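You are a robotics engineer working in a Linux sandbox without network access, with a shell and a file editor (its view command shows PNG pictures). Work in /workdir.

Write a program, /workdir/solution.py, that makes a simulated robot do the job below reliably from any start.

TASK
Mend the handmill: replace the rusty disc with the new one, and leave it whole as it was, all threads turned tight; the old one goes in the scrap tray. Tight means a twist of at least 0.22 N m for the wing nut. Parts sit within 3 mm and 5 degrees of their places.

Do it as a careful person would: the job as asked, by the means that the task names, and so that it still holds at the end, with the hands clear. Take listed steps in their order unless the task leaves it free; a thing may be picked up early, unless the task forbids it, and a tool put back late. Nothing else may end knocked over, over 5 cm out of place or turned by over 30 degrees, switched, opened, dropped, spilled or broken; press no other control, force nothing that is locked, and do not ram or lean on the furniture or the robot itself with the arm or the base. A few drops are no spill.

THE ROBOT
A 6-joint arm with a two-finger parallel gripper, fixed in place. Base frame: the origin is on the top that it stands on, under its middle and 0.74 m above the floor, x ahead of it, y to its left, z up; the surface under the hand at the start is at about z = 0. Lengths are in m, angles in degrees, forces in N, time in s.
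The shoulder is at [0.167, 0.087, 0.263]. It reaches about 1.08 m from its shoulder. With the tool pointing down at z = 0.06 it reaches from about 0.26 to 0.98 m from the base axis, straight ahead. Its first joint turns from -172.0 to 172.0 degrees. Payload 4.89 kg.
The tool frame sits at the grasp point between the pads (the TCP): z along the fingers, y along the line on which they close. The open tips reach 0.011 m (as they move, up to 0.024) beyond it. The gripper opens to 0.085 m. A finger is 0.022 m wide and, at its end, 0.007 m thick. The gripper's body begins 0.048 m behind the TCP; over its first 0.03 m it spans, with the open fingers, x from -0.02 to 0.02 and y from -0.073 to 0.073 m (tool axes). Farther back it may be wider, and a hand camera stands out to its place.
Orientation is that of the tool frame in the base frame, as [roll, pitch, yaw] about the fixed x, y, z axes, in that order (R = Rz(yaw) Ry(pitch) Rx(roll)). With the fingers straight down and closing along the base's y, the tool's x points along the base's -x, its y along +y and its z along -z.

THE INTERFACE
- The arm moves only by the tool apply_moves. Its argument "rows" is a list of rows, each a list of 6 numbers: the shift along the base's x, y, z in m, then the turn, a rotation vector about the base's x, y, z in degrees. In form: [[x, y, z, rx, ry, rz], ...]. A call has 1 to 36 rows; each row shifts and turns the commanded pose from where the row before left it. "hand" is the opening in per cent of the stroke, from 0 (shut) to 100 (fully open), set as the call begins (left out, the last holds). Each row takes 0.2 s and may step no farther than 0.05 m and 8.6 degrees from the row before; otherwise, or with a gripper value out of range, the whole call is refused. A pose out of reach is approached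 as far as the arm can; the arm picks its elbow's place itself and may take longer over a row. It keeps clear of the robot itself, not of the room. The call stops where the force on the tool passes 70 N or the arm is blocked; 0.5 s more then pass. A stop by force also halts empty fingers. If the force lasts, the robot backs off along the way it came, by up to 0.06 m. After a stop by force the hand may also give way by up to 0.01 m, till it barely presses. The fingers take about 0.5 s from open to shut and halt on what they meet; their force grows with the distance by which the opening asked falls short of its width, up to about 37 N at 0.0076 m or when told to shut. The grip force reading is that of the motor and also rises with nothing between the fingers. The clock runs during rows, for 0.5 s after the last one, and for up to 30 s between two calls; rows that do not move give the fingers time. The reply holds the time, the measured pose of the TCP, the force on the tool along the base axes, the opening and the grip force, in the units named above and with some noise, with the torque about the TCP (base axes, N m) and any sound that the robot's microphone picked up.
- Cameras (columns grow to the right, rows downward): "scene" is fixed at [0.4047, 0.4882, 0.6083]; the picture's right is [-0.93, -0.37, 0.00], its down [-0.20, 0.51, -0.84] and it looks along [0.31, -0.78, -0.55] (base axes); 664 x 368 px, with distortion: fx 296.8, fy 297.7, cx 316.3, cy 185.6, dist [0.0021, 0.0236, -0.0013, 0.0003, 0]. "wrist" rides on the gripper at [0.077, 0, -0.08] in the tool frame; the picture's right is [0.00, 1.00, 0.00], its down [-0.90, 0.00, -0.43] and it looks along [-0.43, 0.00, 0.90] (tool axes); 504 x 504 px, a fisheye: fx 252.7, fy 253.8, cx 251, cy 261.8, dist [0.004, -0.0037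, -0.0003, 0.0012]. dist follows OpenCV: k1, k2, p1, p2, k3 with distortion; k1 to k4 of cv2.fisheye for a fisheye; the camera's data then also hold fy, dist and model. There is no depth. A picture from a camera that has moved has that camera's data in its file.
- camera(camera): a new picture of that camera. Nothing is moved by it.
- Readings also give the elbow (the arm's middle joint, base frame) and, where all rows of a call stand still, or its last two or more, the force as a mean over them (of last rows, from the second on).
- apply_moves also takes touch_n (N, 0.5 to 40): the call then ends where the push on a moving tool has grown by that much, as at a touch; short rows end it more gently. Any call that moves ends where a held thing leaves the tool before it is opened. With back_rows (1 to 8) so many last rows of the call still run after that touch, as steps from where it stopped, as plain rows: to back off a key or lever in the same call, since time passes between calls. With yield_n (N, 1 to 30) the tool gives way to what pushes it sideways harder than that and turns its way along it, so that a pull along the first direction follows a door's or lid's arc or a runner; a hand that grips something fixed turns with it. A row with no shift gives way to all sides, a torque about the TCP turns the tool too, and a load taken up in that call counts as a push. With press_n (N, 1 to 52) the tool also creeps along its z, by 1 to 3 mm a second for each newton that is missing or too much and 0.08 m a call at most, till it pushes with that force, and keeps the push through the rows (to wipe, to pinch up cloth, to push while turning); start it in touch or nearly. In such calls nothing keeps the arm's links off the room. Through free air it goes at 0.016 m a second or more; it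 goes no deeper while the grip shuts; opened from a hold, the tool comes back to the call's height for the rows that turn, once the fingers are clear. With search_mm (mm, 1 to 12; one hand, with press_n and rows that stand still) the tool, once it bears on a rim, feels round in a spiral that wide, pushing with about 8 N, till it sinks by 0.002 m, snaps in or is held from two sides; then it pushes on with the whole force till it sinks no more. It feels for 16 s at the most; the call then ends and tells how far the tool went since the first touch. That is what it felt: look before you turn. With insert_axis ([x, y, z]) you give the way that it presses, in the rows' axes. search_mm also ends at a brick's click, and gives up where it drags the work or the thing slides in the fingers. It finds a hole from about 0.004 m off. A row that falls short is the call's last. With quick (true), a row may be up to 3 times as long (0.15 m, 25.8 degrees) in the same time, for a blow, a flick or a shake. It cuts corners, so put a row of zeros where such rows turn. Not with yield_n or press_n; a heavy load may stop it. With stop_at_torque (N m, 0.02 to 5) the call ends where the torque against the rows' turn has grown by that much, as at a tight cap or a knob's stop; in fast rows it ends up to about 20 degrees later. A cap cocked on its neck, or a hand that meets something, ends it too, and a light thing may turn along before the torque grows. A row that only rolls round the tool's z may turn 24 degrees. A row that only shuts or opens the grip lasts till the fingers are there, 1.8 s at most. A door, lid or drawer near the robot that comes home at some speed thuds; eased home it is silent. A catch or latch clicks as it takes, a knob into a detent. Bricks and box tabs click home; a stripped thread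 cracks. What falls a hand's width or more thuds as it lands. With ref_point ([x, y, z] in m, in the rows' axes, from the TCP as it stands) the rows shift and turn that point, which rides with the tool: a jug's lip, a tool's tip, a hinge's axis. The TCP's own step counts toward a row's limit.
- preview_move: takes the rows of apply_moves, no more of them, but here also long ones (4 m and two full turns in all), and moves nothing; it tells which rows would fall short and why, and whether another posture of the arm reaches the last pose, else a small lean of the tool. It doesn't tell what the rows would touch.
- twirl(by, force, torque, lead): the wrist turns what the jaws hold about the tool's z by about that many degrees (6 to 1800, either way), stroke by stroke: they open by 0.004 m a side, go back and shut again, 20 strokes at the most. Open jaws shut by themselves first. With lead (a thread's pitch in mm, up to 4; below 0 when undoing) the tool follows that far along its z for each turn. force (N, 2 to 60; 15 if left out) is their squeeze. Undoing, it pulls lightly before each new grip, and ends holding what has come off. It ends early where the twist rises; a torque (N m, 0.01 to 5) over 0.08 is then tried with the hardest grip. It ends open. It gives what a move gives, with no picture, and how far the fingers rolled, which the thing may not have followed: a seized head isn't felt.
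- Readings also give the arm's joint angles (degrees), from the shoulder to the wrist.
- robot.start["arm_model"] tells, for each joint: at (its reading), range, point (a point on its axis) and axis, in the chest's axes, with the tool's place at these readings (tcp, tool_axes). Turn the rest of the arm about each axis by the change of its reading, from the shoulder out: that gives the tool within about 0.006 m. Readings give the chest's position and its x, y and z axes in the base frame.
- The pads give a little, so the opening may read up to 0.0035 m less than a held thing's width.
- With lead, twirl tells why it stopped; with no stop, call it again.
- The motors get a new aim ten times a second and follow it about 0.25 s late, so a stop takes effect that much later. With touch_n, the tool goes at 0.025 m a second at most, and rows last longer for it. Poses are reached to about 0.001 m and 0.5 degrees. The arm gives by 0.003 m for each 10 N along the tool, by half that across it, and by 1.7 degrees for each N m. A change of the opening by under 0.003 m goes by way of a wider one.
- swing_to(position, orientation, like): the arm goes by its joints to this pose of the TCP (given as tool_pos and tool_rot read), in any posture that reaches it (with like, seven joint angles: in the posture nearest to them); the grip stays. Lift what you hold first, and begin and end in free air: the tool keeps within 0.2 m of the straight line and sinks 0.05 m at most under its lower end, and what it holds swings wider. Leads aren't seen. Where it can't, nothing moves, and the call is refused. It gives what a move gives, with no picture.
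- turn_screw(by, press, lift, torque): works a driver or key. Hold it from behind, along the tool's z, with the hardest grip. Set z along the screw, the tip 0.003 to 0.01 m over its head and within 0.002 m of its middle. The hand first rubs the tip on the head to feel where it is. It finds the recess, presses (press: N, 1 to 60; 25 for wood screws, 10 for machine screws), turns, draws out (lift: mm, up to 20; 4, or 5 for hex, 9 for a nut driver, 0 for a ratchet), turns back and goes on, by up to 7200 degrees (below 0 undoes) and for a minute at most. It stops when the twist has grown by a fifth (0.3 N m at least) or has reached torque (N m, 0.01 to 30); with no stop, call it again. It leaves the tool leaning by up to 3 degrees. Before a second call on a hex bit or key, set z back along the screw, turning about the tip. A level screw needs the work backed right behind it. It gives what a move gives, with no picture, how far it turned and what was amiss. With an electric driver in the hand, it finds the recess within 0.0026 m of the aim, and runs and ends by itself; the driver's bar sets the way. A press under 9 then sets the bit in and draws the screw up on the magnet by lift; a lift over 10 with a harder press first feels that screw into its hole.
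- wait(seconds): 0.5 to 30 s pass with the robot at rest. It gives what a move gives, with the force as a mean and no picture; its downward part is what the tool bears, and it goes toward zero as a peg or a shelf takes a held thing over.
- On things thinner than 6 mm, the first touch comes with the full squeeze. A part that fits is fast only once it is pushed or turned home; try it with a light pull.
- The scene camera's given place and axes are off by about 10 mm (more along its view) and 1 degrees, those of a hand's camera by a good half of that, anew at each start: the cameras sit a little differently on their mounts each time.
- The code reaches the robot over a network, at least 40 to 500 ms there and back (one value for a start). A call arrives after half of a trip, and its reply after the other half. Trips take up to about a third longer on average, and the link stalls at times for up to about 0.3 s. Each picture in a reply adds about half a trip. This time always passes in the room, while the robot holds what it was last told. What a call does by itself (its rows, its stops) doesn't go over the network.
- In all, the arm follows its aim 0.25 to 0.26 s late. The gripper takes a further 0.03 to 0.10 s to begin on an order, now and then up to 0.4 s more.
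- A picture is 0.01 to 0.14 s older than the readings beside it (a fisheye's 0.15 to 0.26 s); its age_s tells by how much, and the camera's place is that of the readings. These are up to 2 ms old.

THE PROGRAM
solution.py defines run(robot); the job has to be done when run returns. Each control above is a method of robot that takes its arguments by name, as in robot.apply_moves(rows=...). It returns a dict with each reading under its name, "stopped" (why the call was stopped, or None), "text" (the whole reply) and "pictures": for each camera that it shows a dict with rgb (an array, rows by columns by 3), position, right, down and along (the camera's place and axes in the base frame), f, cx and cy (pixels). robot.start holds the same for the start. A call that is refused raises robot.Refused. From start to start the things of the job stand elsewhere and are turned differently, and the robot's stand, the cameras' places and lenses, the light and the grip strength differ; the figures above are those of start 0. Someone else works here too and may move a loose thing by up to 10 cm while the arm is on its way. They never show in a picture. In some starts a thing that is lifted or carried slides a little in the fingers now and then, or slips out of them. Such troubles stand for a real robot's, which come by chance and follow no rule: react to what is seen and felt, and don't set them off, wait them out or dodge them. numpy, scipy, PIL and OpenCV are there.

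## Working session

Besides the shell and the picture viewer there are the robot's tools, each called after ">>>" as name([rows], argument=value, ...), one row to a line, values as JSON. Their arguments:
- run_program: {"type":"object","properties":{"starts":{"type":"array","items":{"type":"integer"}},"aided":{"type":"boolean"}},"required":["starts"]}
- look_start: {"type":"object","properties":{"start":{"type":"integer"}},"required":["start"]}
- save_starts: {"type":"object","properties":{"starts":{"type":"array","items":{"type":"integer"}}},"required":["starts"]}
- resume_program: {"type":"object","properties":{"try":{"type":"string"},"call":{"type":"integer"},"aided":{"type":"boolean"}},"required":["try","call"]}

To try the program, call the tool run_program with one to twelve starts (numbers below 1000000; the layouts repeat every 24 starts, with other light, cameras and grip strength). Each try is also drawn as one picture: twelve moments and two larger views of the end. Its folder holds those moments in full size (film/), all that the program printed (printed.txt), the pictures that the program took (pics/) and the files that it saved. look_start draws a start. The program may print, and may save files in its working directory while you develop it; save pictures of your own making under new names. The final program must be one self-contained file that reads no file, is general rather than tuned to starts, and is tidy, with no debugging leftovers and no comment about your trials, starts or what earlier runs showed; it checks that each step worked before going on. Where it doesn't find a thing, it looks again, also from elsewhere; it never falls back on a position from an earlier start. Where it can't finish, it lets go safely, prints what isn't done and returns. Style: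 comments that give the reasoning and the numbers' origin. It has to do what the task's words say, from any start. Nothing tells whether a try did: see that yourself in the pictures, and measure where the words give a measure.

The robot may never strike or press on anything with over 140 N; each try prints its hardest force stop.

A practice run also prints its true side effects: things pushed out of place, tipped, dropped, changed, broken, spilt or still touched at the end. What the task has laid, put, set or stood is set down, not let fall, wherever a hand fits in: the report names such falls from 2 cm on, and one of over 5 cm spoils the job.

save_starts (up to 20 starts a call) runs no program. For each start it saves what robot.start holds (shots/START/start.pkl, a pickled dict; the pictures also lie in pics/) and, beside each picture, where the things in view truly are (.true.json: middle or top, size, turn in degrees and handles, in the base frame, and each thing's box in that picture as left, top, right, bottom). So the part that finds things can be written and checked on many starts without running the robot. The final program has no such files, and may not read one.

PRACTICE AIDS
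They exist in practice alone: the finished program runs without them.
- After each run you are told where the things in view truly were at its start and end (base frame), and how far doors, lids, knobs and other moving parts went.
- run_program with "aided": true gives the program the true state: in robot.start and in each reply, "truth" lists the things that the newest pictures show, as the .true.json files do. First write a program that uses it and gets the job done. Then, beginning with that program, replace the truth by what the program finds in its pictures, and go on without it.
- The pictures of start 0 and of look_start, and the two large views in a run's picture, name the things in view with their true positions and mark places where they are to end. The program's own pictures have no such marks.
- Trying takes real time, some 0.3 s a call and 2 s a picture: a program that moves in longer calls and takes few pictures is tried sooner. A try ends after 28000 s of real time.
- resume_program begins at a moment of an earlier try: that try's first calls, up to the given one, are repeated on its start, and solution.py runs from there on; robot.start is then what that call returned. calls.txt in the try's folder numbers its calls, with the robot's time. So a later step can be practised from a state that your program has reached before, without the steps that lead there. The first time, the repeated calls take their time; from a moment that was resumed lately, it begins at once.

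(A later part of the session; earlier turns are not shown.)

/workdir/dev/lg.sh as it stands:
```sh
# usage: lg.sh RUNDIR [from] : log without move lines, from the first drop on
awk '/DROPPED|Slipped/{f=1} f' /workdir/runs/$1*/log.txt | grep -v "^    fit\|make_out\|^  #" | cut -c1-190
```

View /workdir/runs/070_start13014/film.png

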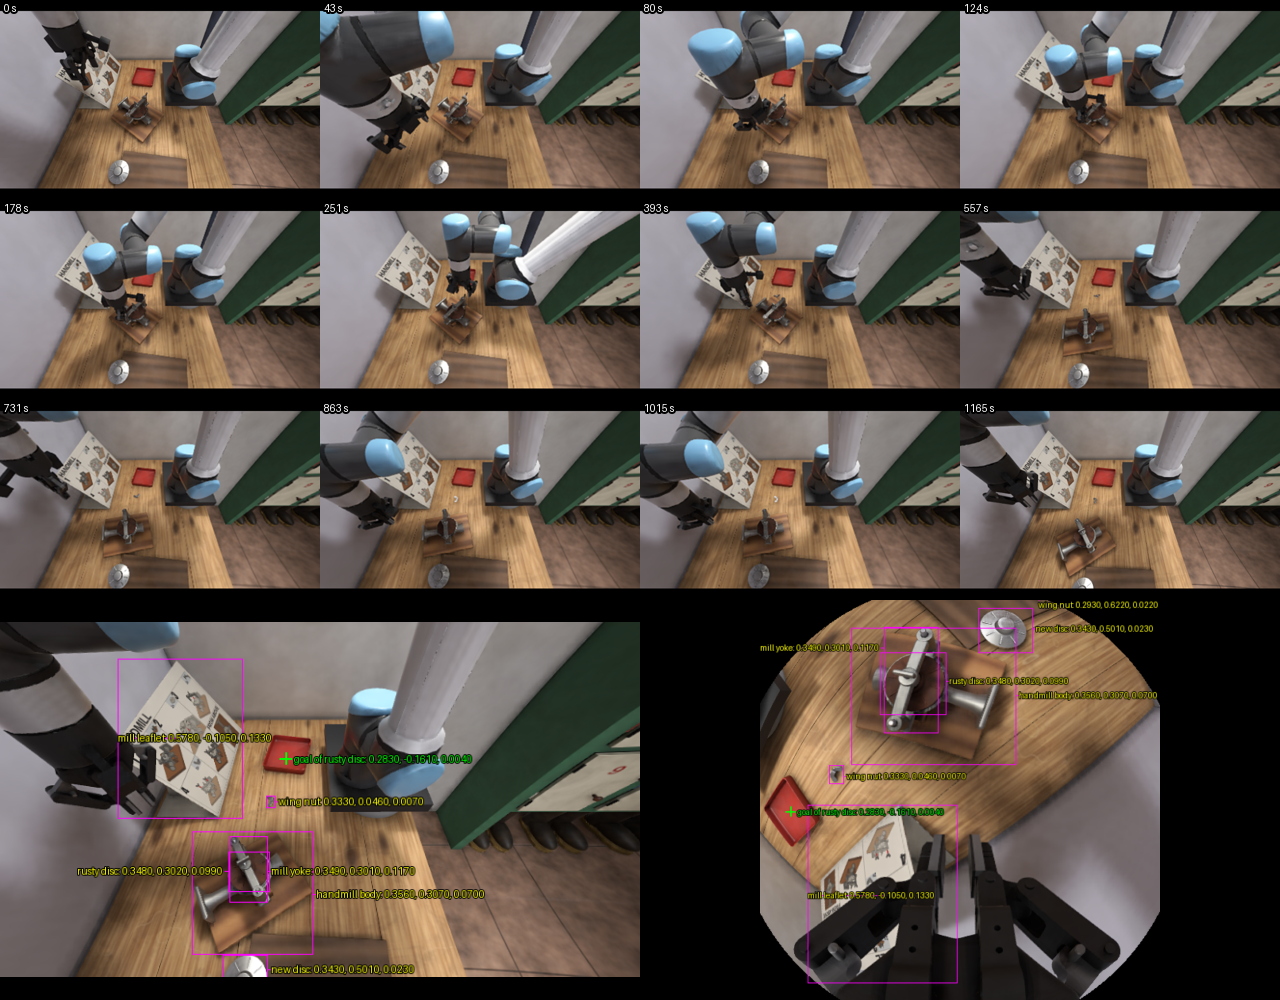

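```bash
cd /workdir/runs; awk '/DROPPED/{f=1} f' 070_start13014/log.txt | grep -v "^    fit\|make_out" | cut -c1-260 | sed -n 1,75p
```

```text
DROPPED wing nut in unscrew row 4/5 at [270.  125.6 181. ]
370s unscrew RAISED Slipped 
  #173 371s lose.open n1 dz0.0 rz0 hand=70.6 -> [270.  125.6 181.2] j-170.8 F[ 0.3  0.1 -0.2] T[-0.03, 0.0, 0.03] g60.4/0 
371s lose: wing nut [([0.33, 0.558, 0.022], -60.0, 0), ([0.325, 0.01, 0.007], -169.0, 113)]
  #176 377s locate.look_at.travel n17 dz20.4 rz-42  -> [353.  273.  200.1] j-102.3 F[ 0.6  0.4 -0.2] T[-0.01, -0.02, 0.01] g60.4/0 
  #179 379s locate.look_at.travel n3 dz0.3 rz10  -> [335.2 291.9 200.2] j-108.2 F[-0.9  0.6  0.1] T[0.0, 0.03, 0.01] g60.4/0 
  #182 387s locate.look_at.travel n18 dz0.3 rz-98  -> [418.4 177.4 204.3] j-30.6 F[-0.1  0.1 -0.9] T[-0.01, 0.02, -0.02] g60.4/0 
  #185 390s locate.look_at.travel n3 dz-0.7 rz-11  -> [419.5 176.7 202.8] j-19.5 F[-0.3  0.3  0.1] T[0.02, -0.01, -0.02] g60.4/0 
390s locate: wing nut <395.7 76.2 4.5 y-132.8 t0.0> err [70.7 66.2  9.5] yaw 36.2 truetilt 113
390s best RAISED Stuck a place is out of reach
390s close_on: wing nut False
390s best: <398.5 79.1 47.5 y-160.0 t180.0> awk 0.06
  #189 395s take.drag.come_down.travel n4 dz-6.7 rz-6 hand=0 -> [397.8  76.5 193.3] j-30.1 F[-0.1  0.2  0.3] T[0.04, -0.03, 0.04] g0.0/27 
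  #190 400s take.drag.come_down.feel_down n31 dz-154.5 rz0 touch=5 -> [398.2  79.7  97.9] j-29.5 F[0.6 0.2 1.3] T[0.0, 0.02, -0.02] g0.0/28 stopped in row 21: TOUCH
  #191 402s take.drag n3 dz45.0 rz0  -> [396.9  79.9 142.8] j-29.5 F[ 0.5 -0.7 -0.2] T[0.02, -0.02, 0.02] g0.0/27 
402s drag: wing nut 
402s take: wing nut False
  #193 404s locate.look_at.travel n6 dz58.5 rz17  -> [418.8 176.8 203. ] j-30.9 F[-0.6 -0.2  0.3] T[0.01, 0.01, -0.01] g0.0/28 
  #196 407s locate.look_at.travel n3 dz-0.4 rz-11  -> [419.3 176.7 202.8] j-20.2 F[ 0.6 -0.2 -0.3] T[0.02, 0.02, 0.0] g0.0/27 
  #199 410s locate.look_at.travel n5 dz-0.4 rz31  -> [425.1 188.7 201.3] j-48.8 F[-0.6  0.8 -1.3] T[-0.01, 0.01, 0.03] g0.0/28 
  #202 412s locate.look_at.travel n2 dz0.0 rz8  -> [438.8 198.2 200.3] j-55.3 F[-0.3  0.   0.1] T[0.01, -0.02, 0.01] g0.0/28 
  #205 419s locate.look_at.travel n7 dz0.3 rz46  -> [419.3 176.9 200.6] j-103.8 F[ 0.  -0.2  0.1] T[0.0, -0.02, 0.0] g0.0/27 
  #208 421s locate.look_at.travel n2 dz0.2 rz6  -> [418.1 177.5 201.6] j-109.1 F[ 0.2 -0.6 -0.1] T[-0.04, 0.02, 0.01] g0.0/28 
421s locate: wing nut <322.8 20.2 13.1 y-160.9 t97.5> err [ 1.6 -1.1  4.6] yaw 8.1 truetilt 113
421s best RAISED Stuck a place is out of reach
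421s close_on: wing nut False
  #210 preview take.drag.best.route n17 would fall short: row 15, 16, 17 (row 15: the arm would meet the robot's body; short by 0.048 m and 0.0 degree
  #211 preview take.drag.best.route n17 would fall short: row 15, 16, 17 (row 15: the arm would meet the robot's body; short by 0.048 m and 0.0 degree
  #212 preview take.drag.best.route n8 would fall short: row 7, 8 (row 7: the arm would meet the robot's body; short by 0.042 m and 0.0 degrees; no c
  #213 preview take.drag.best.route n8 would fall short: row 7, 8 (row 7: the arm would meet the robot's body; short by 0.042 m and 0.0 degrees; no c
  #214 preview take.drag.best.route n10 would fall short: row 9, 10 (row 9: the arm would meet the robot's body; short by 0.039 m and 0.0 degrees; no 
  #215 preview take.drag.best.route n10 would fall short: row 9, 10 (row 9: the arm would meet the robot's body; short by 0.042 m and 0.0 degrees; no 
  #216 preview take.drag.best.route n9 would fall short: row 8, 9 (row 8: the arm would meet the robot's body; short by 0.047 m and 0.0 degrees; no c
  #217 preview take.drag.best.route n9 would fall short: row 8, 9 (row 8: the arm would meet the robot's body; short by 0.047 m and 0.0 degrees; no c
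  #218 preview take.drag.best.route n17 would fall short: row 16, 17 (row 16: the arm would meet the robot's body; short by 0.045 m and 0.0 degrees; n
  #219 preview take.drag.best.route n17 would fall short: row 16, 17 (row 16: the arm would meet the robot's body; short by 0.045 m and 0.0 degrees; n
  #220 preview take.drag.best.route n17 would fall short: row 16, 17 (row 16: the arm would meet the robot's body; short by 0.047 m and 0.0 degrees; n
  #221 preview take.drag.best.route n17 would fall short: row 16, 17 (row 16: the arm would meet the robot's body; short by 0.047 m and 0.0 degrees; n
  #222 preview take.drag.best.route n12 would fall short: row 11, 12 (row 11: the arm would meet the robot's body; short by 0.034 m and 0.0 degrees; n
  #223 preview take.drag.best.route n12 would fall short: row 11, 12 (row 11: the arm would meet the robot's body; short by 0.034 m and 0.0 degrees; n
  #224 preview take.drag.best.route n13 would fall short: row 12, 13 (row 12: the arm would meet the robot's body; short by 0.033 m and 0.0 degrees; n
  #225 preview take.drag.best.route n13 would fall short: row 12, 13 (row 12: the arm would meet the robot's body; short by 0.033 m and 0.0 degrees; n
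  #226 preview take.drag.best.route n19 would fall short: row 18, 19 (row 18: the arm would meet the robot's body; short by 0.033 m and 0.0 degrees; n
  #227 preview take.drag.best.route n19 would fall short: row 18, 19 (row 18: the arm would meet the robot's body; short by 0.033 m and 0.0 degrees; n
  #228 preview take.drag.best.route n10 would fall short: row 9, 10 (row 9: the arm would meet the robot's body; short by 0.039 m and 0.0 degrees; no 
  #229 preview take.drag.best.route n10 would fall short: row 9, 10 (row 9: the arm would meet the robot's body; short by 0.039 m and 0.0 degrees; no 
  #230 preview take.drag.best.route n15 would fall short: row 14, 15 (row 14: the arm would meet the robot's body; short by 0.037 m and 0.0 degrees; n
  #231 preview take.drag.best.route n15 would fall short: row 14, 15 (row 14: the arm would meet the robot's body; short by 0.038 m and 0.0 degrees; n
  #232 preview take.drag.best.route n11 would fall short: row 10, 11 (row 10: the arm would meet the robot's body; short by 0.044 m and 0.0 degrees; n
  #233 preview take.drag.best.route n11 would fall short: row 10, 11 (row 10: the arm would meet the robot's body; short by 0.044 m and 0.0 degrees; n
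  #234 preview take.drag.best.route n10 would fall short: row 8, 9, 10 (row 8: the arm would meet the robot's body; short by 0.066 m and 0.0 degrees; 
  #235 preview take.drag.best.route n10 would fall short: row 8, 9, 10 (row 8: the arm would meet the robot's body; short by 0.066 m and 0.0 degrees; 
  #236 preview take.drag.best.route n19 would fall short: row 17, 18, 19 (row 17: the arm would meet the robot's body; short by 0.068 m and 0.0 degree
  #237 preview take.drag.best.route n19 would fall short: row 17, 18, 19 (row 17: the arm would meet the robot's body; short by 0.068 m and 0.0 degree
  #238 preview take.drag.best.route n19 would fall short: row 17, 18, 19 (row 17: the arm would meet the robot's body; short by 0.077 m and 0.0 degree
  #239 preview take.drag.best.route n19 would fall short: row 17, 18, 19 (row 17: the arm would meet the robot's body; short by 0.077 m and 0.0 degree
421s best: <335.3 9.6 41.8 y160.0 t165.0> awk 0.09
  #242 444s take.drag.come_down.travel n23 dz-6.4 rz-136 hand=0 -> [335.6  10.4 194.8] j-5.2 F[-0.5  0.3  1. ] T[0.0, -0.05, -0.01] g0.0/28 
  #243 451s take.drag.come_down.feel_down n33 dz-160.2 rz0 touch=5 -> [336.3   8.9  39.5] j-5.4 F[-0.6  0.7  0.7] T[-0.02, 0.01, 0.01] g0.0/27 stopped in row 33: TOUCH
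  #244 454s take.drag n36 dz0.0 rz0 press=4 -> [366.9  37.3  39.6] j2.2 F[0.  0.5 0.7] T[-0.02, -0.01, 0.02] g0.0/0 stops so far: 1, the hardest at 70 N stopped in row 11: the force on the tool passed its limit at 70 N (the readings are from after the stop); t
  #245 456s take.drag n3 dz45.0 rz0  -> [366.8  36.4  85.6] j1.9 F[0.  0.2 0.4] T[0.01, 0.02, 0.01] g0.0/0 stops so far: 1, the hardest at 70 N
456s drag: wing nut 
456s take: wing nut False
  #247 462s locate.look_at.travel n21 dz46.8 rz92  -> [510.5 298.2 130.9] j-52.2 F[-0.2  0.6  0.4] T[-0.01, 0.05, 0.02] g0.0/0 stops so far: 1, the hardest at 70 N
  #250 464s locate.look_at.travel n3 dz0.1 rz1  -> [552.5 272.5 132.6] j-56.7 F[-0.2  0.7 -0.9] T[-0.03, -0.03, -0.04] g0.0/0 stops so far: 1, the hardest at 70 N
  #253 472s locate.look_round.travel n13 dz168.3 rz70  -> [524.2 233.3 300.7] j-130.0 F[ 0.2 -0.1  0.1] T[0.02, 0.02, 0.01] g0.0/0 stops so far: 1, the hardest at 70 N
  #256 476s locate.look_round.travel n12 dz-0.2 rz-85  -> [524.4 232.  300.5] j-45.1 F[-0.2 -0.7 -0.5] T[0.01, 0.05, 0.02] g0.0/0 stops so far: 1, the hardest at 70 N
  #259 481s locate.look_round.travel n13 dz-0.1 rz-90  -> [525.3 232.6 300.4] j45.1 F[0.1 0.  0. ] T[-0.01, -0.03, -0.01] g0.0/0 stops so far: 1, the hardest at 70 N
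  #262 485s locate.look_round.travel n12 dz-0.1 rz-85  -> [523.7 232.3 300.1] j130.0 F[ 0.4  0.  -0.8] T[-0.03, 0.06, -0.03] g0.0/0 stops so far: 1, the hardest at 70 N
  #265 497s locate.look_at.travel n33 dz-98.6 rz229  -> [419.  176.2 202. ] j-104.5 F[0.4 0.5 0.1] T[-0.01, 0.02, -0.02] g0.0/0 stops so far: 1, the hardest at 70 N
  #268 500s locate.look_at.travel n2 dz-0.2 rz6  -> [419.  176.4 201.1] j-109.8 F[-0.3 -0.5  0.8] T[0.02, 0.0, 0.03] g0.0/0 stops so far: 1, the hardest at 70 N
500s locate: wing nut <322.7 19.6 12.3 y-164.0 t103.5> err [ 1.  -0.6  2.5] yaw 6.0 truetilt 113
500s best RAISED Stuck a place is out of reach
500s close_on: wing nut False
  #270 preview take.drag.best.route n8 would fall short: row 7, 8 (row 7: the arm would meet the robot's body; short by 0.049 m and 0.0 degrees; no c
```

```bash
cd /workdir/dev; cat p1.py | sed -n 1,322p
```

```text
"""Mend the handmill: swap its rusty disc for the new one and screw it together again.

Lengths are in m and angles in degrees unless noted; the shapes of the parts are in mm.
"""
import itertools
from dataclasses import dataclass

import cv2
import numpy as np
from scipy import ndimage
from scipy.optimize import least_squares
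from scipy.spatial import ConvexHull
from scipy.spatial.transform import Rotation as Rot


# ---------------------------------------------------------------- geometry

UP = np.array([0.0, 0.0, 1.0])


def wrap(angle, period=360.0):
    return (angle + period / 2) % period - period / 2


def turn(axis, angle):
    return Rot.from_euler(axis, angle, degrees=True).as_matrix()


def rotation(vector):
    return Rot.from_rotvec(vector, degrees=True).as_matrix()


def heading(angle):
    return turn('z', angle)[:, 0]


def bearing(vector):
    return np.degrees(np.arctan2(vector[..., 1], vector[..., 0]))


def apart(a, b):
    """Distance seen from above."""
    return np.linalg.norm(np.asarray(a)[..., :2] - np.asarray(b)[..., :2], axis=-1)


def grid(centre, half, cell, z=0.0):
    """The points of a square plan around centre."""
    steps = np.arange(-round(half / cell), round(half / cell) + 1) * cell
    x, y = np.meshgrid(centre[0] + steps, centre[1] + steps)
    return np.dstack([x, y, np.full_like(x, z)])


class Pose:
    """A rigid placement: calling it maps points, multiplying chains placements."""

    def __init__(self, t=(0, 0, 0), R=np.eye(3)):
        self.t, self.R = np.array(t, float), np.array(R, float)
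        self.yaw = bearing(self.R[:, 0])
        self.tilt = np.degrees(np.arccos(np.clip(self.R[2, 2], -1, 1)))

    def __call__(self, points):
        return np.asarray(points) @ self.R.T + self.t

    def __mul__(self, other):
        return Pose(self(other.t), self.R @ other.R)

    def inv(self):
        return Pose(-self.R.T @ self.t, self.R.T)


def level(t, yaw):
    return Pose(t, turn('z', yaw))


def spun(yaw):
    return Pose(R=turn('z', yaw))


# ---------------------------------------------------------------- the parts

BRIGHT, DULL, VAGUE = 1, 2, 3  # stands out from the wood / does not / is not to be trusted


class Solid:
    """A convex piece of a part, given by its corners in mm."""

    def __init__(self, corners, finish=BRIGHT):
        self.corners, self.finish = np.array(corners, float) / 1000, finish
        planes = np.unique(ConvexHull(self.corners).equations.round(7), axis=0)
        self.normals, self.offsets = planes[:, :3], planes[:, 3]
        self.middle = (self.corners.min(0) + self.corners.max(0)) / 2
        self.radius = np.linalg.norm(self.corners - self.middle, axis=1).max()


def rod(rings, x=0, finish=BRIGHT, sides=20):
    """An upright turned piece; rings are (radius, z)."""
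    angles = np.arange(sides) * 2 * np.pi / sides
    return Solid([(x + r * np.cos(a), r * np.sin(a), z) for r, z in rings for a in angles], finish)


def pipe(rings, z):
    """A turned piece that lies along y; rings are (radius, y)."""
    angles = np.arange(20) * np.pi / 10
    return Solid([(r * np.cos(a), y, z + r * np.sin(a)) for r, y in rings for a in angles])


def box(xs, ys, zs, finish=BRIGHT):
    return Solid(list(itertools.product(xs, ys, zs)), finish)


# Sizes are measured from close pictures. A part's origin is the middle of its foot, with x
# along the nut's wings, the yoke's bar or the mill's two studs.
WING = ((6, 1), (11, 3), (17, 9), (21, 16), (21, 19.5), (19, 23), (15.5, 24), (11, 20), (6, 10))
NUT = [rod([(7.5, 0), (7.5, 12)]), rod([(4.3, -0.05), (4.3, 12.05)], 0, DULL),
       *(Solid([(side * x, y, z) for y in (-2.5, 2.5) for x, z in WING]) for side in (-1, 1))]
YOKE = [box((-56, 56), (-8.5, 8.5), (36, 49.5)), rod([(13, 34.5), (13, 51)]),
        rod([(4, 51), (4, 62)]), box((-3.5, 3.5), (-14, 14), (60, 75)),
        *(rod([(11, 0), (11, 50)], x) for x in (-64, 64)),
        *(rod([(4.6, -0.05), (4.6, 50.05)], x, DULL) for x in (-64, 64))]
BODY = [rod([(49, 74), (49, 86)], sides=40), box((-78, 78), (-13.5, 13.5), (66, 76)),
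        box((-36, 36), (108, 116), (16, 82)), pipe([(14, 0), (14, 80)], 47),
        pipe([(14, 80), (18, 108)], 47), pipe([(17, -45), (22, -76)], 47),
        *(rod([(4, 76), (4, 142)], x) for x in (-64, 64))]
PLATE, HUB = [(45, 0), (45, 4.5), (16, 9)], [(16, 5), (16, 26)]
DISC = [rod(PLATE, sides=40), rod(HUB, 0, VAGUE)]
DULL_DISC = [rod(PLATE, 0, DULL, 40), rod(HUB, 0, DULL)]
PLINTH = [box((-100, 100), (-110, 130), (0, 20))]
TRAY = [box((-85, 85), (-75, 75), (0, 24))]
RIM = [box(xs, ys, (0, 24)) for s in (-1, 1)
       for xs, ys in (((78 * s, 85 * s), (-75, 75)), ((-85, 85), (68 * s, 75 * s)))]
BOARD = [box((-130, 130), (-150, 150), (0, 10))]

DISC_SEAT, YOKE_SEAT = Pose((0, 0, 0.086)), Pose((0, 0, 0.078))  # in the mill's frame
NUT_SEATS = [Pose((-0.064, 0, 0.128)), Pose((0.064, 0, 0.128))]
WHOLE_MILL = [(BODY, Pose()), (DULL_DISC, DISC_SEAT), (YOKE, YOKE_SEAT),
              *((NUT, seat) for seat in NUT_SEATS)]


def trace(eye, rays, scene):
    """Cast rays into a list of (solids, pose): the depth, item and finish that each meets."""
    shape, rays = rays.shape[:-1], rays.reshape(-1, 3)
    depth, owner = np.full(len(rays), np.inf), np.full(len(rays), -1)
    look = np.zeros(len(rays), int)
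    for item, (solids, pose) in enumerate(scene):
        origin, d = pose.inv()(eye), rays @ pose.R
        for solid in solids:
            c = solid.middle - origin
            near = np.flatnonzero(c @ c - (d @ c) ** 2 < solid.radius ** 2)
            slope = d[near] @ solid.normals.T + 1e-12
            t = -(solid.normals @ origin + solid.offsets) / slope
            front = np.where(slope < 0, t, -np.inf)
            enter, leave = front.max(1), np.where(slope > 0, t, np.inf).min(1)
            hit = (enter > 0) & (enter < leave) & (enter < depth[near])
            i, face = near[hit], front[hit].argmax(1)
            depth[i], owner[i], look[i] = enter[hit], item, solid.finish
            if solid.finish == BRIGHT:  # steel that mirrors the table takes on its colour
                bounce = rays[i, 2] - 2 * slope[hit, face] * (solid.normals[face] @ pose.R[2])
                look[i[bounce < -0.55]] = DULL
    return depth.reshape(shape), owner.reshape(shape), look.reshape(shape)


def relief(scene, centre, half, cell, side=1):
    """Heights and finishes of a scene on a square plan, as seen from far above, or from below."""
    rays = grid((0, 0), half, cell, -900.0 * side)
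    rays /= np.linalg.norm(rays, axis=2, keepdims=True)
    depth, _, look = trace(np.r_[centre[:2], 900 * side], rays, scene)
    return side * (900 - depth), look


# ---------------------------------------------------------------- pictures

def sample(image, px):
    px = px.astype(np.float32)
    return cv2.remap(image, px[..., 0], px[..., 1], cv2.INTER_LINEAR)


def ramp(value, none, full):
    return np.clip((value - none) / (full - none), 0, 1).astype(np.float32)


def hues(rgb):
    """How warm and how ruddy colours are.

    In white light the first is near 0.1 on steel, 0.63 on the table and over 0.45 on other wood and
    rust. The second is about -0.04 on the table, 0.03 on the board, 0.1 on rust and 0.4 on the tray.
    """
    r, g, b = np.moveaxis(np.log(rgb + 4), -1, 0)  # the 4 keeps the grain from colouring what is dark
    return r - b, (r + b) / 2 - g


def balanced(rgb):
    """A picture without its colour cast, which the table gives away: it is the yellowest big thing."""
    lit = rgb[::3, ::3].reshape(-1, 3)
    warm, ruddy = hues(lit[lit[:, 1] > 0.3 * np.percentile(lit[:, 1], 90)])
    yellow = warm / 2 - ruddy
    wood = yellow >= np.percentile(yellow, 88)
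    for _ in range(3):
        wood = (abs(warm - np.median(warm[wood])) < 0.18) & (abs(ruddy - np.median(ruddy[wood])) < 0.05)
    cast, tinge = np.median(warm[wood]) - 0.63, np.percentile(ruddy[wood], 30) + 0.045
    return rgb * np.exp([-cast / 2, tinge, cast / 2]).astype('f4')


class View:
    """A picture with its camera and the colour maps that tell the things apart."""

    def __init__(self, picture, fix=np.zeros(6)):
        self.picture = picture
        self.focal = np.array([picture['f'], picture.get('fy', picture['f'])])
        self.centre = np.array([picture['cx'], picture['cy']])
        self.fisheye = picture.get('model') == 'fisheye'
        self.radial = np.array(picture['dist'][:4 if self.fisheye else 2])
        self.hand = []
        self.mount(fix)
        rgb = balanced(cv2.GaussianBlur(picture['rgb'].astype('f4'), (0, 0), 0.6))
        r, g, b = np.moveaxis(rgb + 4, 2, 0)
        self.light = np.log((r + g + b) / 3)
        self.tint = np.dstack([r - 1.08 * b, b])  # first layer: zero on steel, however bright
        self.warm, self.ruddy = hues(rgb)
        y, x = np.indices(r.shape)
        self.seen = np.ones(r.shape, np.float32)
        self.clear = self.seen
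        if self.fisheye:  # the image circle; the fingers stand in its lower two fifths
            self.seen = (np.hypot(x - self.centre[0], y - self.centre[1]) < 255).astype('f4')
            self.clear = self.seen * (y < self.centre[1] + 45)

    def mount(self, fix):
        """Place the camera, with a shift and turn of its own axes as the correction."""
        axes = np.column_stack([self.picture[key] for key in ('right', 'down', 'along')])
        axes = Rot.from_matrix(axes).as_matrix()
        self.eye = self.picture['position'] + axes @ fix[:3]
        self.axes = axes @ Rot.from_rotvec(fix[3:]).as_matrix()

    def stretch(self, t):
        return 1 + t * t * np.polyval(self.radial[::-1], t * t)

    def project(self, points):
        q = (np.asarray(points) - self.eye) @ self.axes
        r = np.hypot(q[..., 0], q[..., 1]) + 1e-12
        t = np.minimum(np.arctan2(r, q[..., 2]), 1.3)
        t = t if self.fisheye else np.tan(t)
        return q[..., :2] * (t * self.stretch(t) / r)[..., None] * self.focal + self.centre

    def rays(self, px):
        m = (np.asarray(px, float) - self.centre) / self.focal
        t = r = np.linalg.norm(m, axis=-1, keepdims=True) + 1e-12
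        for _ in range(4):
            t = r / self.stretch(t)
        t = t if self.fisheye else np.arctan(t)
        return np.concatenate([m * np.sin(t) / r, np.cos(t)], -1) @ self.axes.T

    def on_table(self, px):
        d = self.rays(px)
        return self.eye - d * self.eye[2] / np.minimum(d[..., 2:], -1e-3)


def steel(view):
    return ramp(view.warm, 0.46, 0.18)


def red(view):
    """The tray's gloss pales its colour but leaves this ratio near 0.4; that of rust is near 0.17."""
    return ramp(view.ruddy / np.clip(view.warm, 0.5, 0.85), 0.26, 0.33)


def rust(view):
    return ramp(view.ruddy, 0.01, 0.08) * ramp(view.warm, 0.25, 0.4) * (1 - red(view))


def table_wood(view):
    return ramp(view.ruddy, 0.012, -0.012) * ramp(view.warm, 0.3, 0.4)


def board_wood(view):
    return ramp(view.ruddy, -0.012, 0.012) * ramp(view.warm, 0.25, 0.35) * (1 - red(view))


def plan(views, colour, points):
    """A colour map at these points: 0.5 where all views show it, -0.5 where none does."""
    total, weight = 0, 0
    for view in views:
        px = view.project(points)
        total = total + sample((colour(view) - 0.5) * view.clear, px)
        weight = weight + sample(view.clear, px)
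    return total / np.maximum(weight, 1)


def likeness(views, colour, scene, centre, half, cell, yaws):
    """How well a level thing would match at each yaw and each cell of a square, up to 1.

    The thing's top view is cut into layers, and each is compared with the pictures as they
    fall on a plane at that height: the colour should be on the thing and not just beside it.
    """
    size = max(apart(pose(s.corners), (0, 0)).max() for solids, pose in scene for s in solids)
    height, look = relief(scene, (0, 0), size + 5 * cell, cell)
    inside = (look == BRIGHT) | (look == VAGUE)
    distance, nearest = ndimage.distance_transform_edt(~inside, return_indices=True)
    beside = (distance > 1) & (distance <= 4.5)
    weights = (inside / inside.sum() - beside / beside.sum()).astype(np.float32)
    layers = np.round(height[tuple(nearest)] / (3 * cell)) * 3 * cell
    margin = len(weights) // 2
    scores = 0
    for z in np.unique(layers[weights != 0]):
        shown = plan(views, colour, grid(centre, (round(half / cell) + margin) * cell, cell, centre[2] + z))
        spins = (cv2.getRotationMatrix2D((margin, margin), -float(yaw), 1) for yaw in yaws)
        stencils = (cv2.warpAffine(weights * (layers == z), spin, weights.shape) for spin in spins)
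        scores = scores + np.array([cv2.matchTemplate(shown, s, cv2.TM_CCORR) for s in stencils])
    return scores


def spot(views, cues, centre, half, cell, yaws=(0,), count=1, spacing=0.05):
    """The best few places for a thing as (score, pose); its cues are (colour, scene) pairs."""
    scores = np.mean([likeness(views, *cue, centre, half, cell, yaws) for cue in cues], axis=0)
    points, found = grid(centre, half, cell, centre[2]), []
    for _ in range(count):
        k, y, x = np.unravel_index(scores.argmax(), scores.shape)
        found.append((float(scores[k, y, x]), level(points[y, x], yaws[k])))
        scores[:, apart(points, points[y, x]) < spacing] = -1
    return found


def likeliest(finds):
    return max(finds, key=lambda find: find[0])
```

```bash
cd /workdir/runs; for s in 13010 13011 13015; do echo == $s; sh ../dev/lg.sh 070_start$s | grep -v "free_places\|locate_mill\|locate_tray\|nut_on" | cut -c1-170| head -60; done
```

```text
== 13010
DROPPED wing nut in park.set_down.travel row 11/32 at [238.9 537.1 248.9]
174s set_down RAISED Slipped 
174s park RAISED Slipped 
175s lose: wing nut [([0.464, 0.551, 0.007], -10.0, 113), ([0.216, 0.532, 0.14], 45.0, 0)]
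244s locate: wing nut <462.5 539.2 9.9 y-8.3 t107.9> err [ 0.1 -0.5 -0.8] yaw 1.7 truetilt 113
244s best: <464.9 556.1 22.4 y81.7 t180.0> awk 0.00
250s close_on: wing nut True
252s take: wing nut False
252s sits_well: wing nut True held <-17.5 -0.0 12.4 y90.0 t72.1> share 0.67 held:err [-0.   0.5 -0.8] yaw 2.6 truetilt 112
252s best: <444.5 566.8 24.7 y110.0 t162.0> awk 0.09
DROPPED wing nut in park.set_down.travel row 11/14 at [444.8 566.9 101.8]
264s set_down RAISED Slipped 
264s park RAISED Slipped 
265s lose: wing nut [([0.44, 0.619, 0.007], 33.0, 113), ([0.216, 0.532, 0.14], 45.0, 0)]
276s locate: wing nut <446.6 609.1 11.7 y34.2 t111.6> err [ 0.3 -0.7  0.3] yaw 1.2 truetilt 113
276s best: <437.1 622.9 23.2 y124.2 t180.0> awk 0.00
284s close_on: wing nut True
DROPPED wing nut in take row 2/4 at [437.  622.6  32.3]
290s take RAISED Slipped 
291s lose: wing nut [([0.447, 0.62, 0.008], 37.0, 90), ([0.216, 0.532, 0.14], 45.0, 0)]
295s locate: wing nut <454.9 610.0 7.0 y38.2 t89.2> err [ 0.5 -0.5 -0.8] yaw 1.2 truetilt 90
295s best: <443.8 624.2 25.3 y128.2 t180.0> awk 0.00
302s close_on: wing nut True
303s take: wing nut False
303s sits_well: wing nut True held <-18.3 -0.0 15.4 y90.0 t90.8> share 0.66 held:err [ 0.2 -0.3 -0.9] yaw 1.1 truetilt 90
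303s best: <479.8 621.1 22.3 y110.0 t168.0> awk 0.06
316s set_down: wing nut True
316s park: wing nut True
319s locate: wing nut <486.8 611.0 9.8 y15.4 t111.2> err [-0.3 -0.3 -1.5] yaw 0.4 truetilt 113
319s best: <482.2 627.1 21.4 y105.4 t180.0> awk 0.00
326s close_on: wing nut True
328s take: wing nut False
328s sits_well: wing nut True held <-17.1 -0.0 12.8 y90.0 t68.8> share 0.73 held:err [-0.1 -1.3 -2.1] yaw 0.2 truetilt 113
328s best: <179.3 681.0 25.6 y10.0 t158.8> awk 0.17
352s set_down: wing nut True
352s park: wing nut True
359s locate: wing nut <171.4 679.2 14.2 y-79.5 t113.0> err [-0.8 -0.7  2.5] yaw 0.5 truetilt 113
359s best: <187.7 682.3 25.3 y10.5 t180.0> awk 0.00
377s close_on: wing nut True
378s take: wing nut False
378s sits_well: wing nut False held <-17.9 0.6 11.4 y90.1 t70.1> share 0.82 held:err [-2.  -1.3 -0.8] yaw 0.3 truetilt 112
378s best: <484.1 621.7 24.3 y110.1 t160.1> awk 0.10
398s set_down: wing nut True
398s park: wing nut True
402s locate: wing nut <484.7 610.2 6.0 y18.7 t88.9> err [-0.2 -0.5 -1.8] yaw -0.3 truetilt 90
402s best: <478.8 627.2 24.4 y108.7 t180.0> awk 0.00
408s close_on: wing nut True
410s take: wing nut False
410s sits_well: wing nut True held <-17.5 -0.0 16.5 y90.0 t91.1> share 0.65 held:err [ 0.4 -0.6 -2.2] yaw -0.2 truetilt 90
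410s best: <486.5 627.7 23.3 y110.0 t167.1> awk 0.06
421s set_down: wing nut True
421s park: wing nut True
425s locate: wing nut <491.3 613.0 6.8 y25.9 t88.5> err [ 0.2 -0.2 -0.9] yaw 0.9 truetilt 90
425s best: <483.6 629.2 25.3 y115.9 t180.0> awk 0.00
431s close_on: wing nut True
432s take: wing nut False
432s sits_well: wing nut True held <-18.1 -0.0 15.6 y90.0 t91.5> share 0.62 held:err [ 0.6  0.  -0.3] yaw 0.8 truetilt 90
432s best: <479.4 625.9 22.2 y110.0 t166.8> awk 0.07
443s set_down: wing nut True
443s park: wing nut True
== 13011
DROPPED yoke in take row 4/10 at [ 265.9 -310.9  191.2]
339s take RAISED Slipped 
340s lose: yoke [([0.265, -0.311, 0.117], -92.0, 0)]
344s locate: yoke <265.2 -310.5 77.0 y-92.2 t0.0> err [ 0.2  0.5 -1. ] yaw -0.2 truetilt 0
344s best: <265.2 -310.5 162.0 y177.8 t180.0> awk 0.00
357s close_on: yoke True
360s take: yoke True
360s sits_well: yoke True held <1.4 -0.0 86.0 y-90.0 t180.0> share 0.72 held:err [ 0.2  0.2 -1. ] yaw -0.2 truetilt 0
360s best: <539.9 -163.0 86.0 y-130.0 t180.0> awk 0.00
372s set_down: yoke True
372s park: yoke True
372s move: yoke 
378s best: <265.0 -311.4 120.0 y177.5 t180.0> awk 0.00
384s close_on: rusty disc True
DROPPED rusty disc in take row 4/4 at [ 265.2 -311.5  149.6]
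392s take RAISED Slipped 
393s lose: rusty disc [([0.265, -0.311, 0.099], -93.0, 0)]
396s locate: rusty disc <265.3 -310.4 88.0 y180.0 t0.0> err [0.3 0.6 2. ] yaw 3.0 truetilt 0
396s best: <265.3 -310.4 122.0 y180.0 t180.0> awk 0.00
404s close_on: rusty disc True
405s take: rusty disc True
412s scrap RAISED Slipped 
413s lose: rusty disc [([0.274, -0.316, 0.111], -95.0, 18)]
417s locate: rusty disc <270.8 -313.5 98.0 y180.0 t0.0> err [-3.2  2.5  0. ] yaw 5.0 truetilt 18
417s best: <270.8 -313.5 132.0 y180.0 t180.0> awk 0.00
424s close_on: rusty disc True
426s take: rusty disc True
430s best: <218.0 -595.0 39.4 y180.0 t180.0> awk 0.00
438s set_down: rusty disc True
444s locate: rusty disc <223.5 -595.2 0.0 y180.0 t0.0> err [ 0.5 -0.2 -4. ] yaw 4.0 truetilt 0
444s scrap: rusty disc True
444s move: rusty disc 
456s locate: new disc <402.4 -49.4 8.8 y10.0 t0.0> err [-0.6  0.6 -1.2] yaw 0.0 truetilt 0
456s best: <402.4 -49.4 42.8 y-125.0 t180.0> awk 0.00
463s close_on: new disc True
465s take: new disc True
465s best: <264.8 -311.3 120.1 y177.5 t180.0> awk 0.00
471s sits_well: new disc True held <-0.0 0.0 34.1 y-135.0 t180.0> share 0.90 held:err [ 0.4 -0.1 -1.1] yaw 0.2 truetilt 0
471s best: <264.8 -311.3 120.1 y-137.5 t180.0> awk 0.00
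476s sink:  0.01130723579414733
481s sink:  -0.0012927642058526562
488s excess: new disc 0.00034309887057409894
488s fit_part: new disc True
488s move: new disc 
491s square_up:  
501s locate: yoke <537.1 -164.1 -0.8 y-40.1 t0.0> err [-0.9  0.9 -0.8] yaw -0.1 truetilt 0
501s best: <537.1 -164.1 84.2 y-130.1 t180.0> awk 0.00
508s close_on: yoke True
DROPPED yoke in take row 10/10 at [ 536.7 -164.4  156.6]
516s take RAISED Slipped 
517s lose: yoke [([0.572, -0.137, 0.013], -22.0, 88)]
529s locate: yoke <557.7 -172.5 11.2 y-21.9 t87.0> err [0.2 0.6 0.2] yaw 0.1 truetilt 88
529s best: <582.6 -110.4 34.7 y-111.9 t180.0> awk 0.02
538s close_on: yoke True
541s take: yoke False
541s sits_well: yoke True held <67.7 0.0 18.4 y-90.0 t93.0> share 0.32 held:err [-0.4  0.1 -0.6] yaw 0.1 truetilt 88
541s best: <514.1 -178.4 29.3 y30.0 t180.0> awk 0.00
560s set_down: yoke True
560s park: yoke True
573s locate: yoke <572.8 -144.8 11.3 y119.8 t87.0> err [-0.  -1.1  0.3] yaw -0.2 truetilt 88
== 13015
DROPPED wing nut in unscrew row 2/5 at [ 433.7 -110.1  172.6]
166s unscrew RAISED Slipped 
167s lose: wing nut [([0.379, -0.164, 0.027], -96.0, 113), ([0.533, -0.191, 0.14], -39.0, 0)]
178s locate: wing nut <390.5 -164.3 19.2 y-95.7 t90.0> err [-0.4  0.9 -7.8] yaw 0.3 truetilt 113
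178s best RAISED Stuck a place is out of reach
178s close_on: wing nut False
178s best: <376.4 -159.8 50.2 y-160.0 t180.0> awk 0.09
196s drag: wing nut 
196s take: wing nut False
206s locate: wing nut <390.5 -164.7 19.2 y-97.1 t85.6> err [-0.4  0.8 -6.9] yaw 0.9 truetilt 113
206s best RAISED Stuck a place is out of reach
206s close_on: wing nut False
206s best: <376.4 -159.9 51.1 y-160.0 t180.0> awk 0.09
223s drag: wing nut 
223s take: wing nut False
234s locate: wing nut <387.8 -167.3 26.5 y-105.2 t106.2> err [-0.3  0.7 -3.8] yaw -1.2 truetilt 113
234s best: <371.1 -162.8 39.6 y164.8 t180.0> awk 0.08
249s close_on: wing nut True
250s take: wing nut False
250s sits_well: wing nut False held <-18.4 0.4 12.4 y-90.0 t75.5> share 0.66 held:err [-0.3  0.3 -0.3] yaw -1.2 truetilt 113
250s best: <425.3 232.6 34.1 y-70.0 t165.5> awk 0.07
DROPPED wing nut in park.set_down.travel row 4/5 at [424.6 233.2  61.5]
270s set_down RAISED Slipped 
270s park RAISED Slipped 
271s lose: wing nut [([0.434, 0.222, 0.017], 29.0, 113), ([0.533, -0.191, 0.14], -39.0, 0)]
333s locate: wing nut <427.5 231.9 20.1 y29.8 t110.7> err [-0.9  0.2 -1.1] yaw 0.8 truetilt 113
333s best: <436.0 217.4 31.8 y-60.2 t180.0> awk 0.00
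341s close_on: wing nut True
343s take: wing nut False
343s sits_well: wing nut True held <-18.0 0.0 12.2 y-90.0 t69.3> share 0.69 held:err [ 0.5  0.7 -1.1] yaw 0.5 truetilt 111
343s best: <424.5 234.6 35.3 y-70.0 t159.2> awk 0.10
357s set_down: wing nut True
357s park: wing nut True
363s locate: wing nut <421.0 242.6 18.7 y19.4 t107.6> err [-1.2 -0.1 -1.9] yaw -0.6 truetilt 113
363s best: <426.8 226.5 31.3 y-70.6 t180.0> awk 0.00
372s close_on: wing nut True
373s take: wing nut False
373s sits_well: wing nut True held <-18.2 0.0 13.7 y-90.0 t72.4> share 0.69 held:err [ 0.  -0.2 -2.1] yaw 1.2 truetilt 109
373s best: <424.7 233.9 36.1 y-70.0 t162.4> awk 0.09
384s set_down: wing nut True
384s park: wing nut True
388s locate: wing nut <421.2 248.5 16.1 y18.0 t89.1> err [-1.   0.1 -1.7] yaw -0.0 truetilt 90
388s best: <426.8 231.4 34.5 y-72.0 t180.0> awk 0.00
395s close_on: wing nut True
397s take: wing nut False
397s sits_well: wing nut True held <-18.2 0.0 16.3 y-90.0 t90.9> share 0.61 held:err [ 0.   0.3 -1.4] yaw 0.7 truetilt 90
397s best: <423.3 227.9 33.2 y-70.0 t168.9> awk 0.06
407s set_down: wing nut True
407s park: wing nut True
421s locate: wing nut <420.2 240.2 19.4 y21.1 t108.1> err [-0.6  0.6 -1.4] yaw 0.1 truetilt 113
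421s best: <426.5 224.3 31.8 y-68.9 t180.0> awk 0.00
429s close_on: wing nut True
430s take: wing nut False
430s sits_well: wing nut True held <-17.3 0.0 12.8 y-90.0 t71.9> share 0.75 held:err [ 0.1 -0.4 -1.5] yaw 0.9 truetilt 111
430s best: <424.5 234.8 35.1 y-70.0 t161.8> awk 0.09
442s set_down: wing nut True
442s park: wing nut True
464s locate: wing nut <420.8 249.5 16.0 y18.1 t88.9> err [-1.4  0.1 -1.8] yaw 0.1 truetilt 90
464s best: <426.5 232.4 34.4 y-71.9 t180.0> awk 0.00
471s close_on: wing nut True
```

```bash
cd /workdir/dev; cat p2.py | sed -n 1,158p | grep -n -A22 "^def fingertips\|^PALM\|^def fingers" | head -70; cat feas.py; cat res2.py; awk '/DROPPED/{f++} f==3' ../runs/070_start13010/log.txt | grep -v "^    fit\|make_out" | cut -c1-200 | sed -n 1,24p
```

```text
144:PALM = [box((-23, 23), (-76, 76), (-130, -45)), box((-42, 112), (-40, 40), (-130, -58)),
145-        rod([(45, -130), (110, -200), (110, -300)], sides=8)]
146-
147-
148:def fingers(gap):
149-    """The room that the fingers take in the tool's frame, with a little to spare."""
150-    inner, tip = gap * 500 - 0.5, fingertips(gap) * 1000 + 1
151-    pad = (-12, 12), np.array([inner, inner + 11]), (-25, tip)
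152-    link = (-16, 16), np.array([inner + 4, inner + 24]), (-50, tip - 24)
153-    return [box(xs, side * ys, zs, VAGUE) for xs, ys, zs in (pad, link) for side in (-1, 1)]
154-
155-
156:def fingertips(gap):
157-    """How far the fingers reach beyond the tool point: 24 mm shut, 22 half open, 11 open."""
158-    return 0.024 - 0.013 * (max(gap, 0) / 0.085) ** 2.7
from maps import *
Rn=byLayout()
for k in sorted(Rn):
    if k==23: continue
    j=jobof(Rn[k]); out=[]
    for n in j.nuts: n.pose=Pose(j.free_places(n,1)[0][1]); n.seat=None
    j.yoke.pose=Pose(j.free_places(j.yoke,1)[0][1]); j.yoke.seat=None
    for part in (j.nuts[0], j.yoke):
        pose=level((0.5,0,0),0)*part.rests[1]
        for lean in (-30,60):
            g=[g for g in part.grips(pose) if abs(180-g.tilt-abs(lean))<1 and part.askew(g,pose)<0.1][0]
            held=g.inv()*pose; rest=part.rest(held); t=time.time()
            C=[(5*lack+j.awkward(G),lack,G) for lack,place in j.free_places(part,50) for yaw in range(0,360,20) for G in [level(place,yaw)*rest*held.inv()]]
            ok=[c for c in C if c[0]<1.3 and 0.3<apart(j.arm.wrist(c[2])[1],j.arm.axis)<0.85]; ok.sort(key=lambda c:c[0])
            out.append(f'{part.name[-4:]}{lean}: n{len(ok):3d} '+(f'c{ok[0][0]:.2f} lack{ok[0][1]:.3f} room{j.room_at(j.arm.wrist(ok[0][2])).min():.2f}' if ok else '-'*25))
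    print(f'{k:2d}',' | '.join(out), f'{time.time()-t:.1f}s')
t=time.time(); tops=j.obstacles(part,0); print(time.time()-t); t=time.time(); j.crowding(tops,g,0.05); print(time.time()-t)

def _resumed(robot):
    robot.start = {**robot.start, 'arm_model': {'point': [[0.06, 0, 0]]}}
    j = Job(robot); vars(j).update(_pk.load(open('/workdir/runs/066_start12024/maps.pkl', 'rb')))
    j.arm.keep_to(j.map[j.clearance > 0.13])
    j.mill = level((.3535, -.071, 0), -174); j.tray = level((.109, -.283, 0), 16)
    j.new.seat = DISC_SEAT; j.old.seat = None; j.old.pose = j.tray
    n = j.nuts[1]; n.seat = None; n.pose = Pose((.576, .035, .01))
    try:
        j.move(n, j.screw_on); j.put_back()
    except Stuck as e: print('stuck', e)
    j.withdraw()
_run = _resumed
DROPPED wing nut in take row 2/4 at [437.  622.6  32.3]
290s take RAISED Slipped 
  #173 291s lose.open n1 dz0.0 rz0 hand=70.6 -> [437.  622.7  32.3] j103.9 F[ 0.  -0.1 -0.1] T[0.01, 0.01, 0.03] g60.0/0 
291s lose: wing nut [([0.447, 0.62, 0.008], 37.0, 90), ([0.216, 0.532, 0.14], 45.0, 0)]
  #176 294s locate.look_at.travel n7 dz99.1 rz-17  -> [426.1 540.2 131.1] j117.0 F[-0.2  0.  -0.3] T[-0.03, 0.01, 0.02] g60.0/0 
  #179 295s locate.look_at.travel n4 dz0.1 rz-0  -> [503.1 563.1 130.1] j114.0 F[-0.1 -1.1  0.2] T[-0.02, -0.02, -0.04] g60.0/0 
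295s locate: wing nut <454.9 610.0 7.0 y38.2 t89.2> err [ 0.5 -0.5 -0.8] yaw 1.2 truetilt 90
295s best: <443.8 624.2 25.3 y128.2 t180.0> awk 0.00
  #183 298s take.close_on.come_down.travel n6 dz-80.7 rz21 hand=70.6 -> [444.6 624.7  51.9] j99.7 F[-0.2  0.3  0.6] T[0.01, -0.04, 0.03] g60.0/0 
  #184 300s take.close_on.come_down.feel_down n7 dz-30.0 rz0 touch=5 -> [444.  624.6  20.3] j99.7 F[ 0.3 -0.5  0.5] T[0.02, -0.01, -0.03] g60.0/0 
  #185 302s take.close_on.grip n3 dz0.0 rz0 hand=35.3 -> [444.3 624.9  22.5] j99.8 F[-0.3 -0.4  3.2] T[-0.04, -0.04, 0.0] g41.8/32 
302s close_on: wing nut True
  #186 303s take n4 dz30.0 rz0  -> [443.3 624.6  49.4] j99.8 F[-0.1 -0.6 -0.4] T[-0.02, 0.01, 0.01] g41.8/32 
303s take: wing nut False
303s sits_well: wing nut True held <-18.3 -0.0 15.4 y90.0 t90.8> share 0.66 held:err [ 0.2 -0.3 -0.9] yaw 1.1 truetilt 90
303s free_places: [415. 466.   0.]
303s free_places: [485. 616.   0.]
303s best: <479.8 621.1 22.3 y110.0 t168.0> awk 0.06
  #190 311s park.set_down.travel n11 dz-0.4 rz-18  -> [480.4 621.3  51.2] j117.0 F[-0.4  0.2 -0.7] T[0.0, 0.05, -0.01] g41.8/32 
  #191 313s park.set_down.feel_down n13 dz-50.0 rz0 touch=3 -> [480.  622.3  27.3] j117.0 F[-0.5  0.3  0.5] T[-0.01, 0.01, 0.06] g41.8/32 stopped in row 8: TOUCH
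  #192 314s park.set_down.let_go.open n1 dz0.0 rz0 hand=68.2 -> [480.  622.3  27.2] j117.0 F[ 0.2 -0.   0.3] T[-0.02, 0.0, -0.01] g58.7/0 
  #193 316s park.set_down.let_go n3 dz45.0 rz0  -> [479.3 620.2  72.3] j117.0 F[ 0.3  0.1 -0.4] T[0.02, -0.01, -0.01] g58.7/0 
316s set_down: wing nut True
316s park: wing nut True
```

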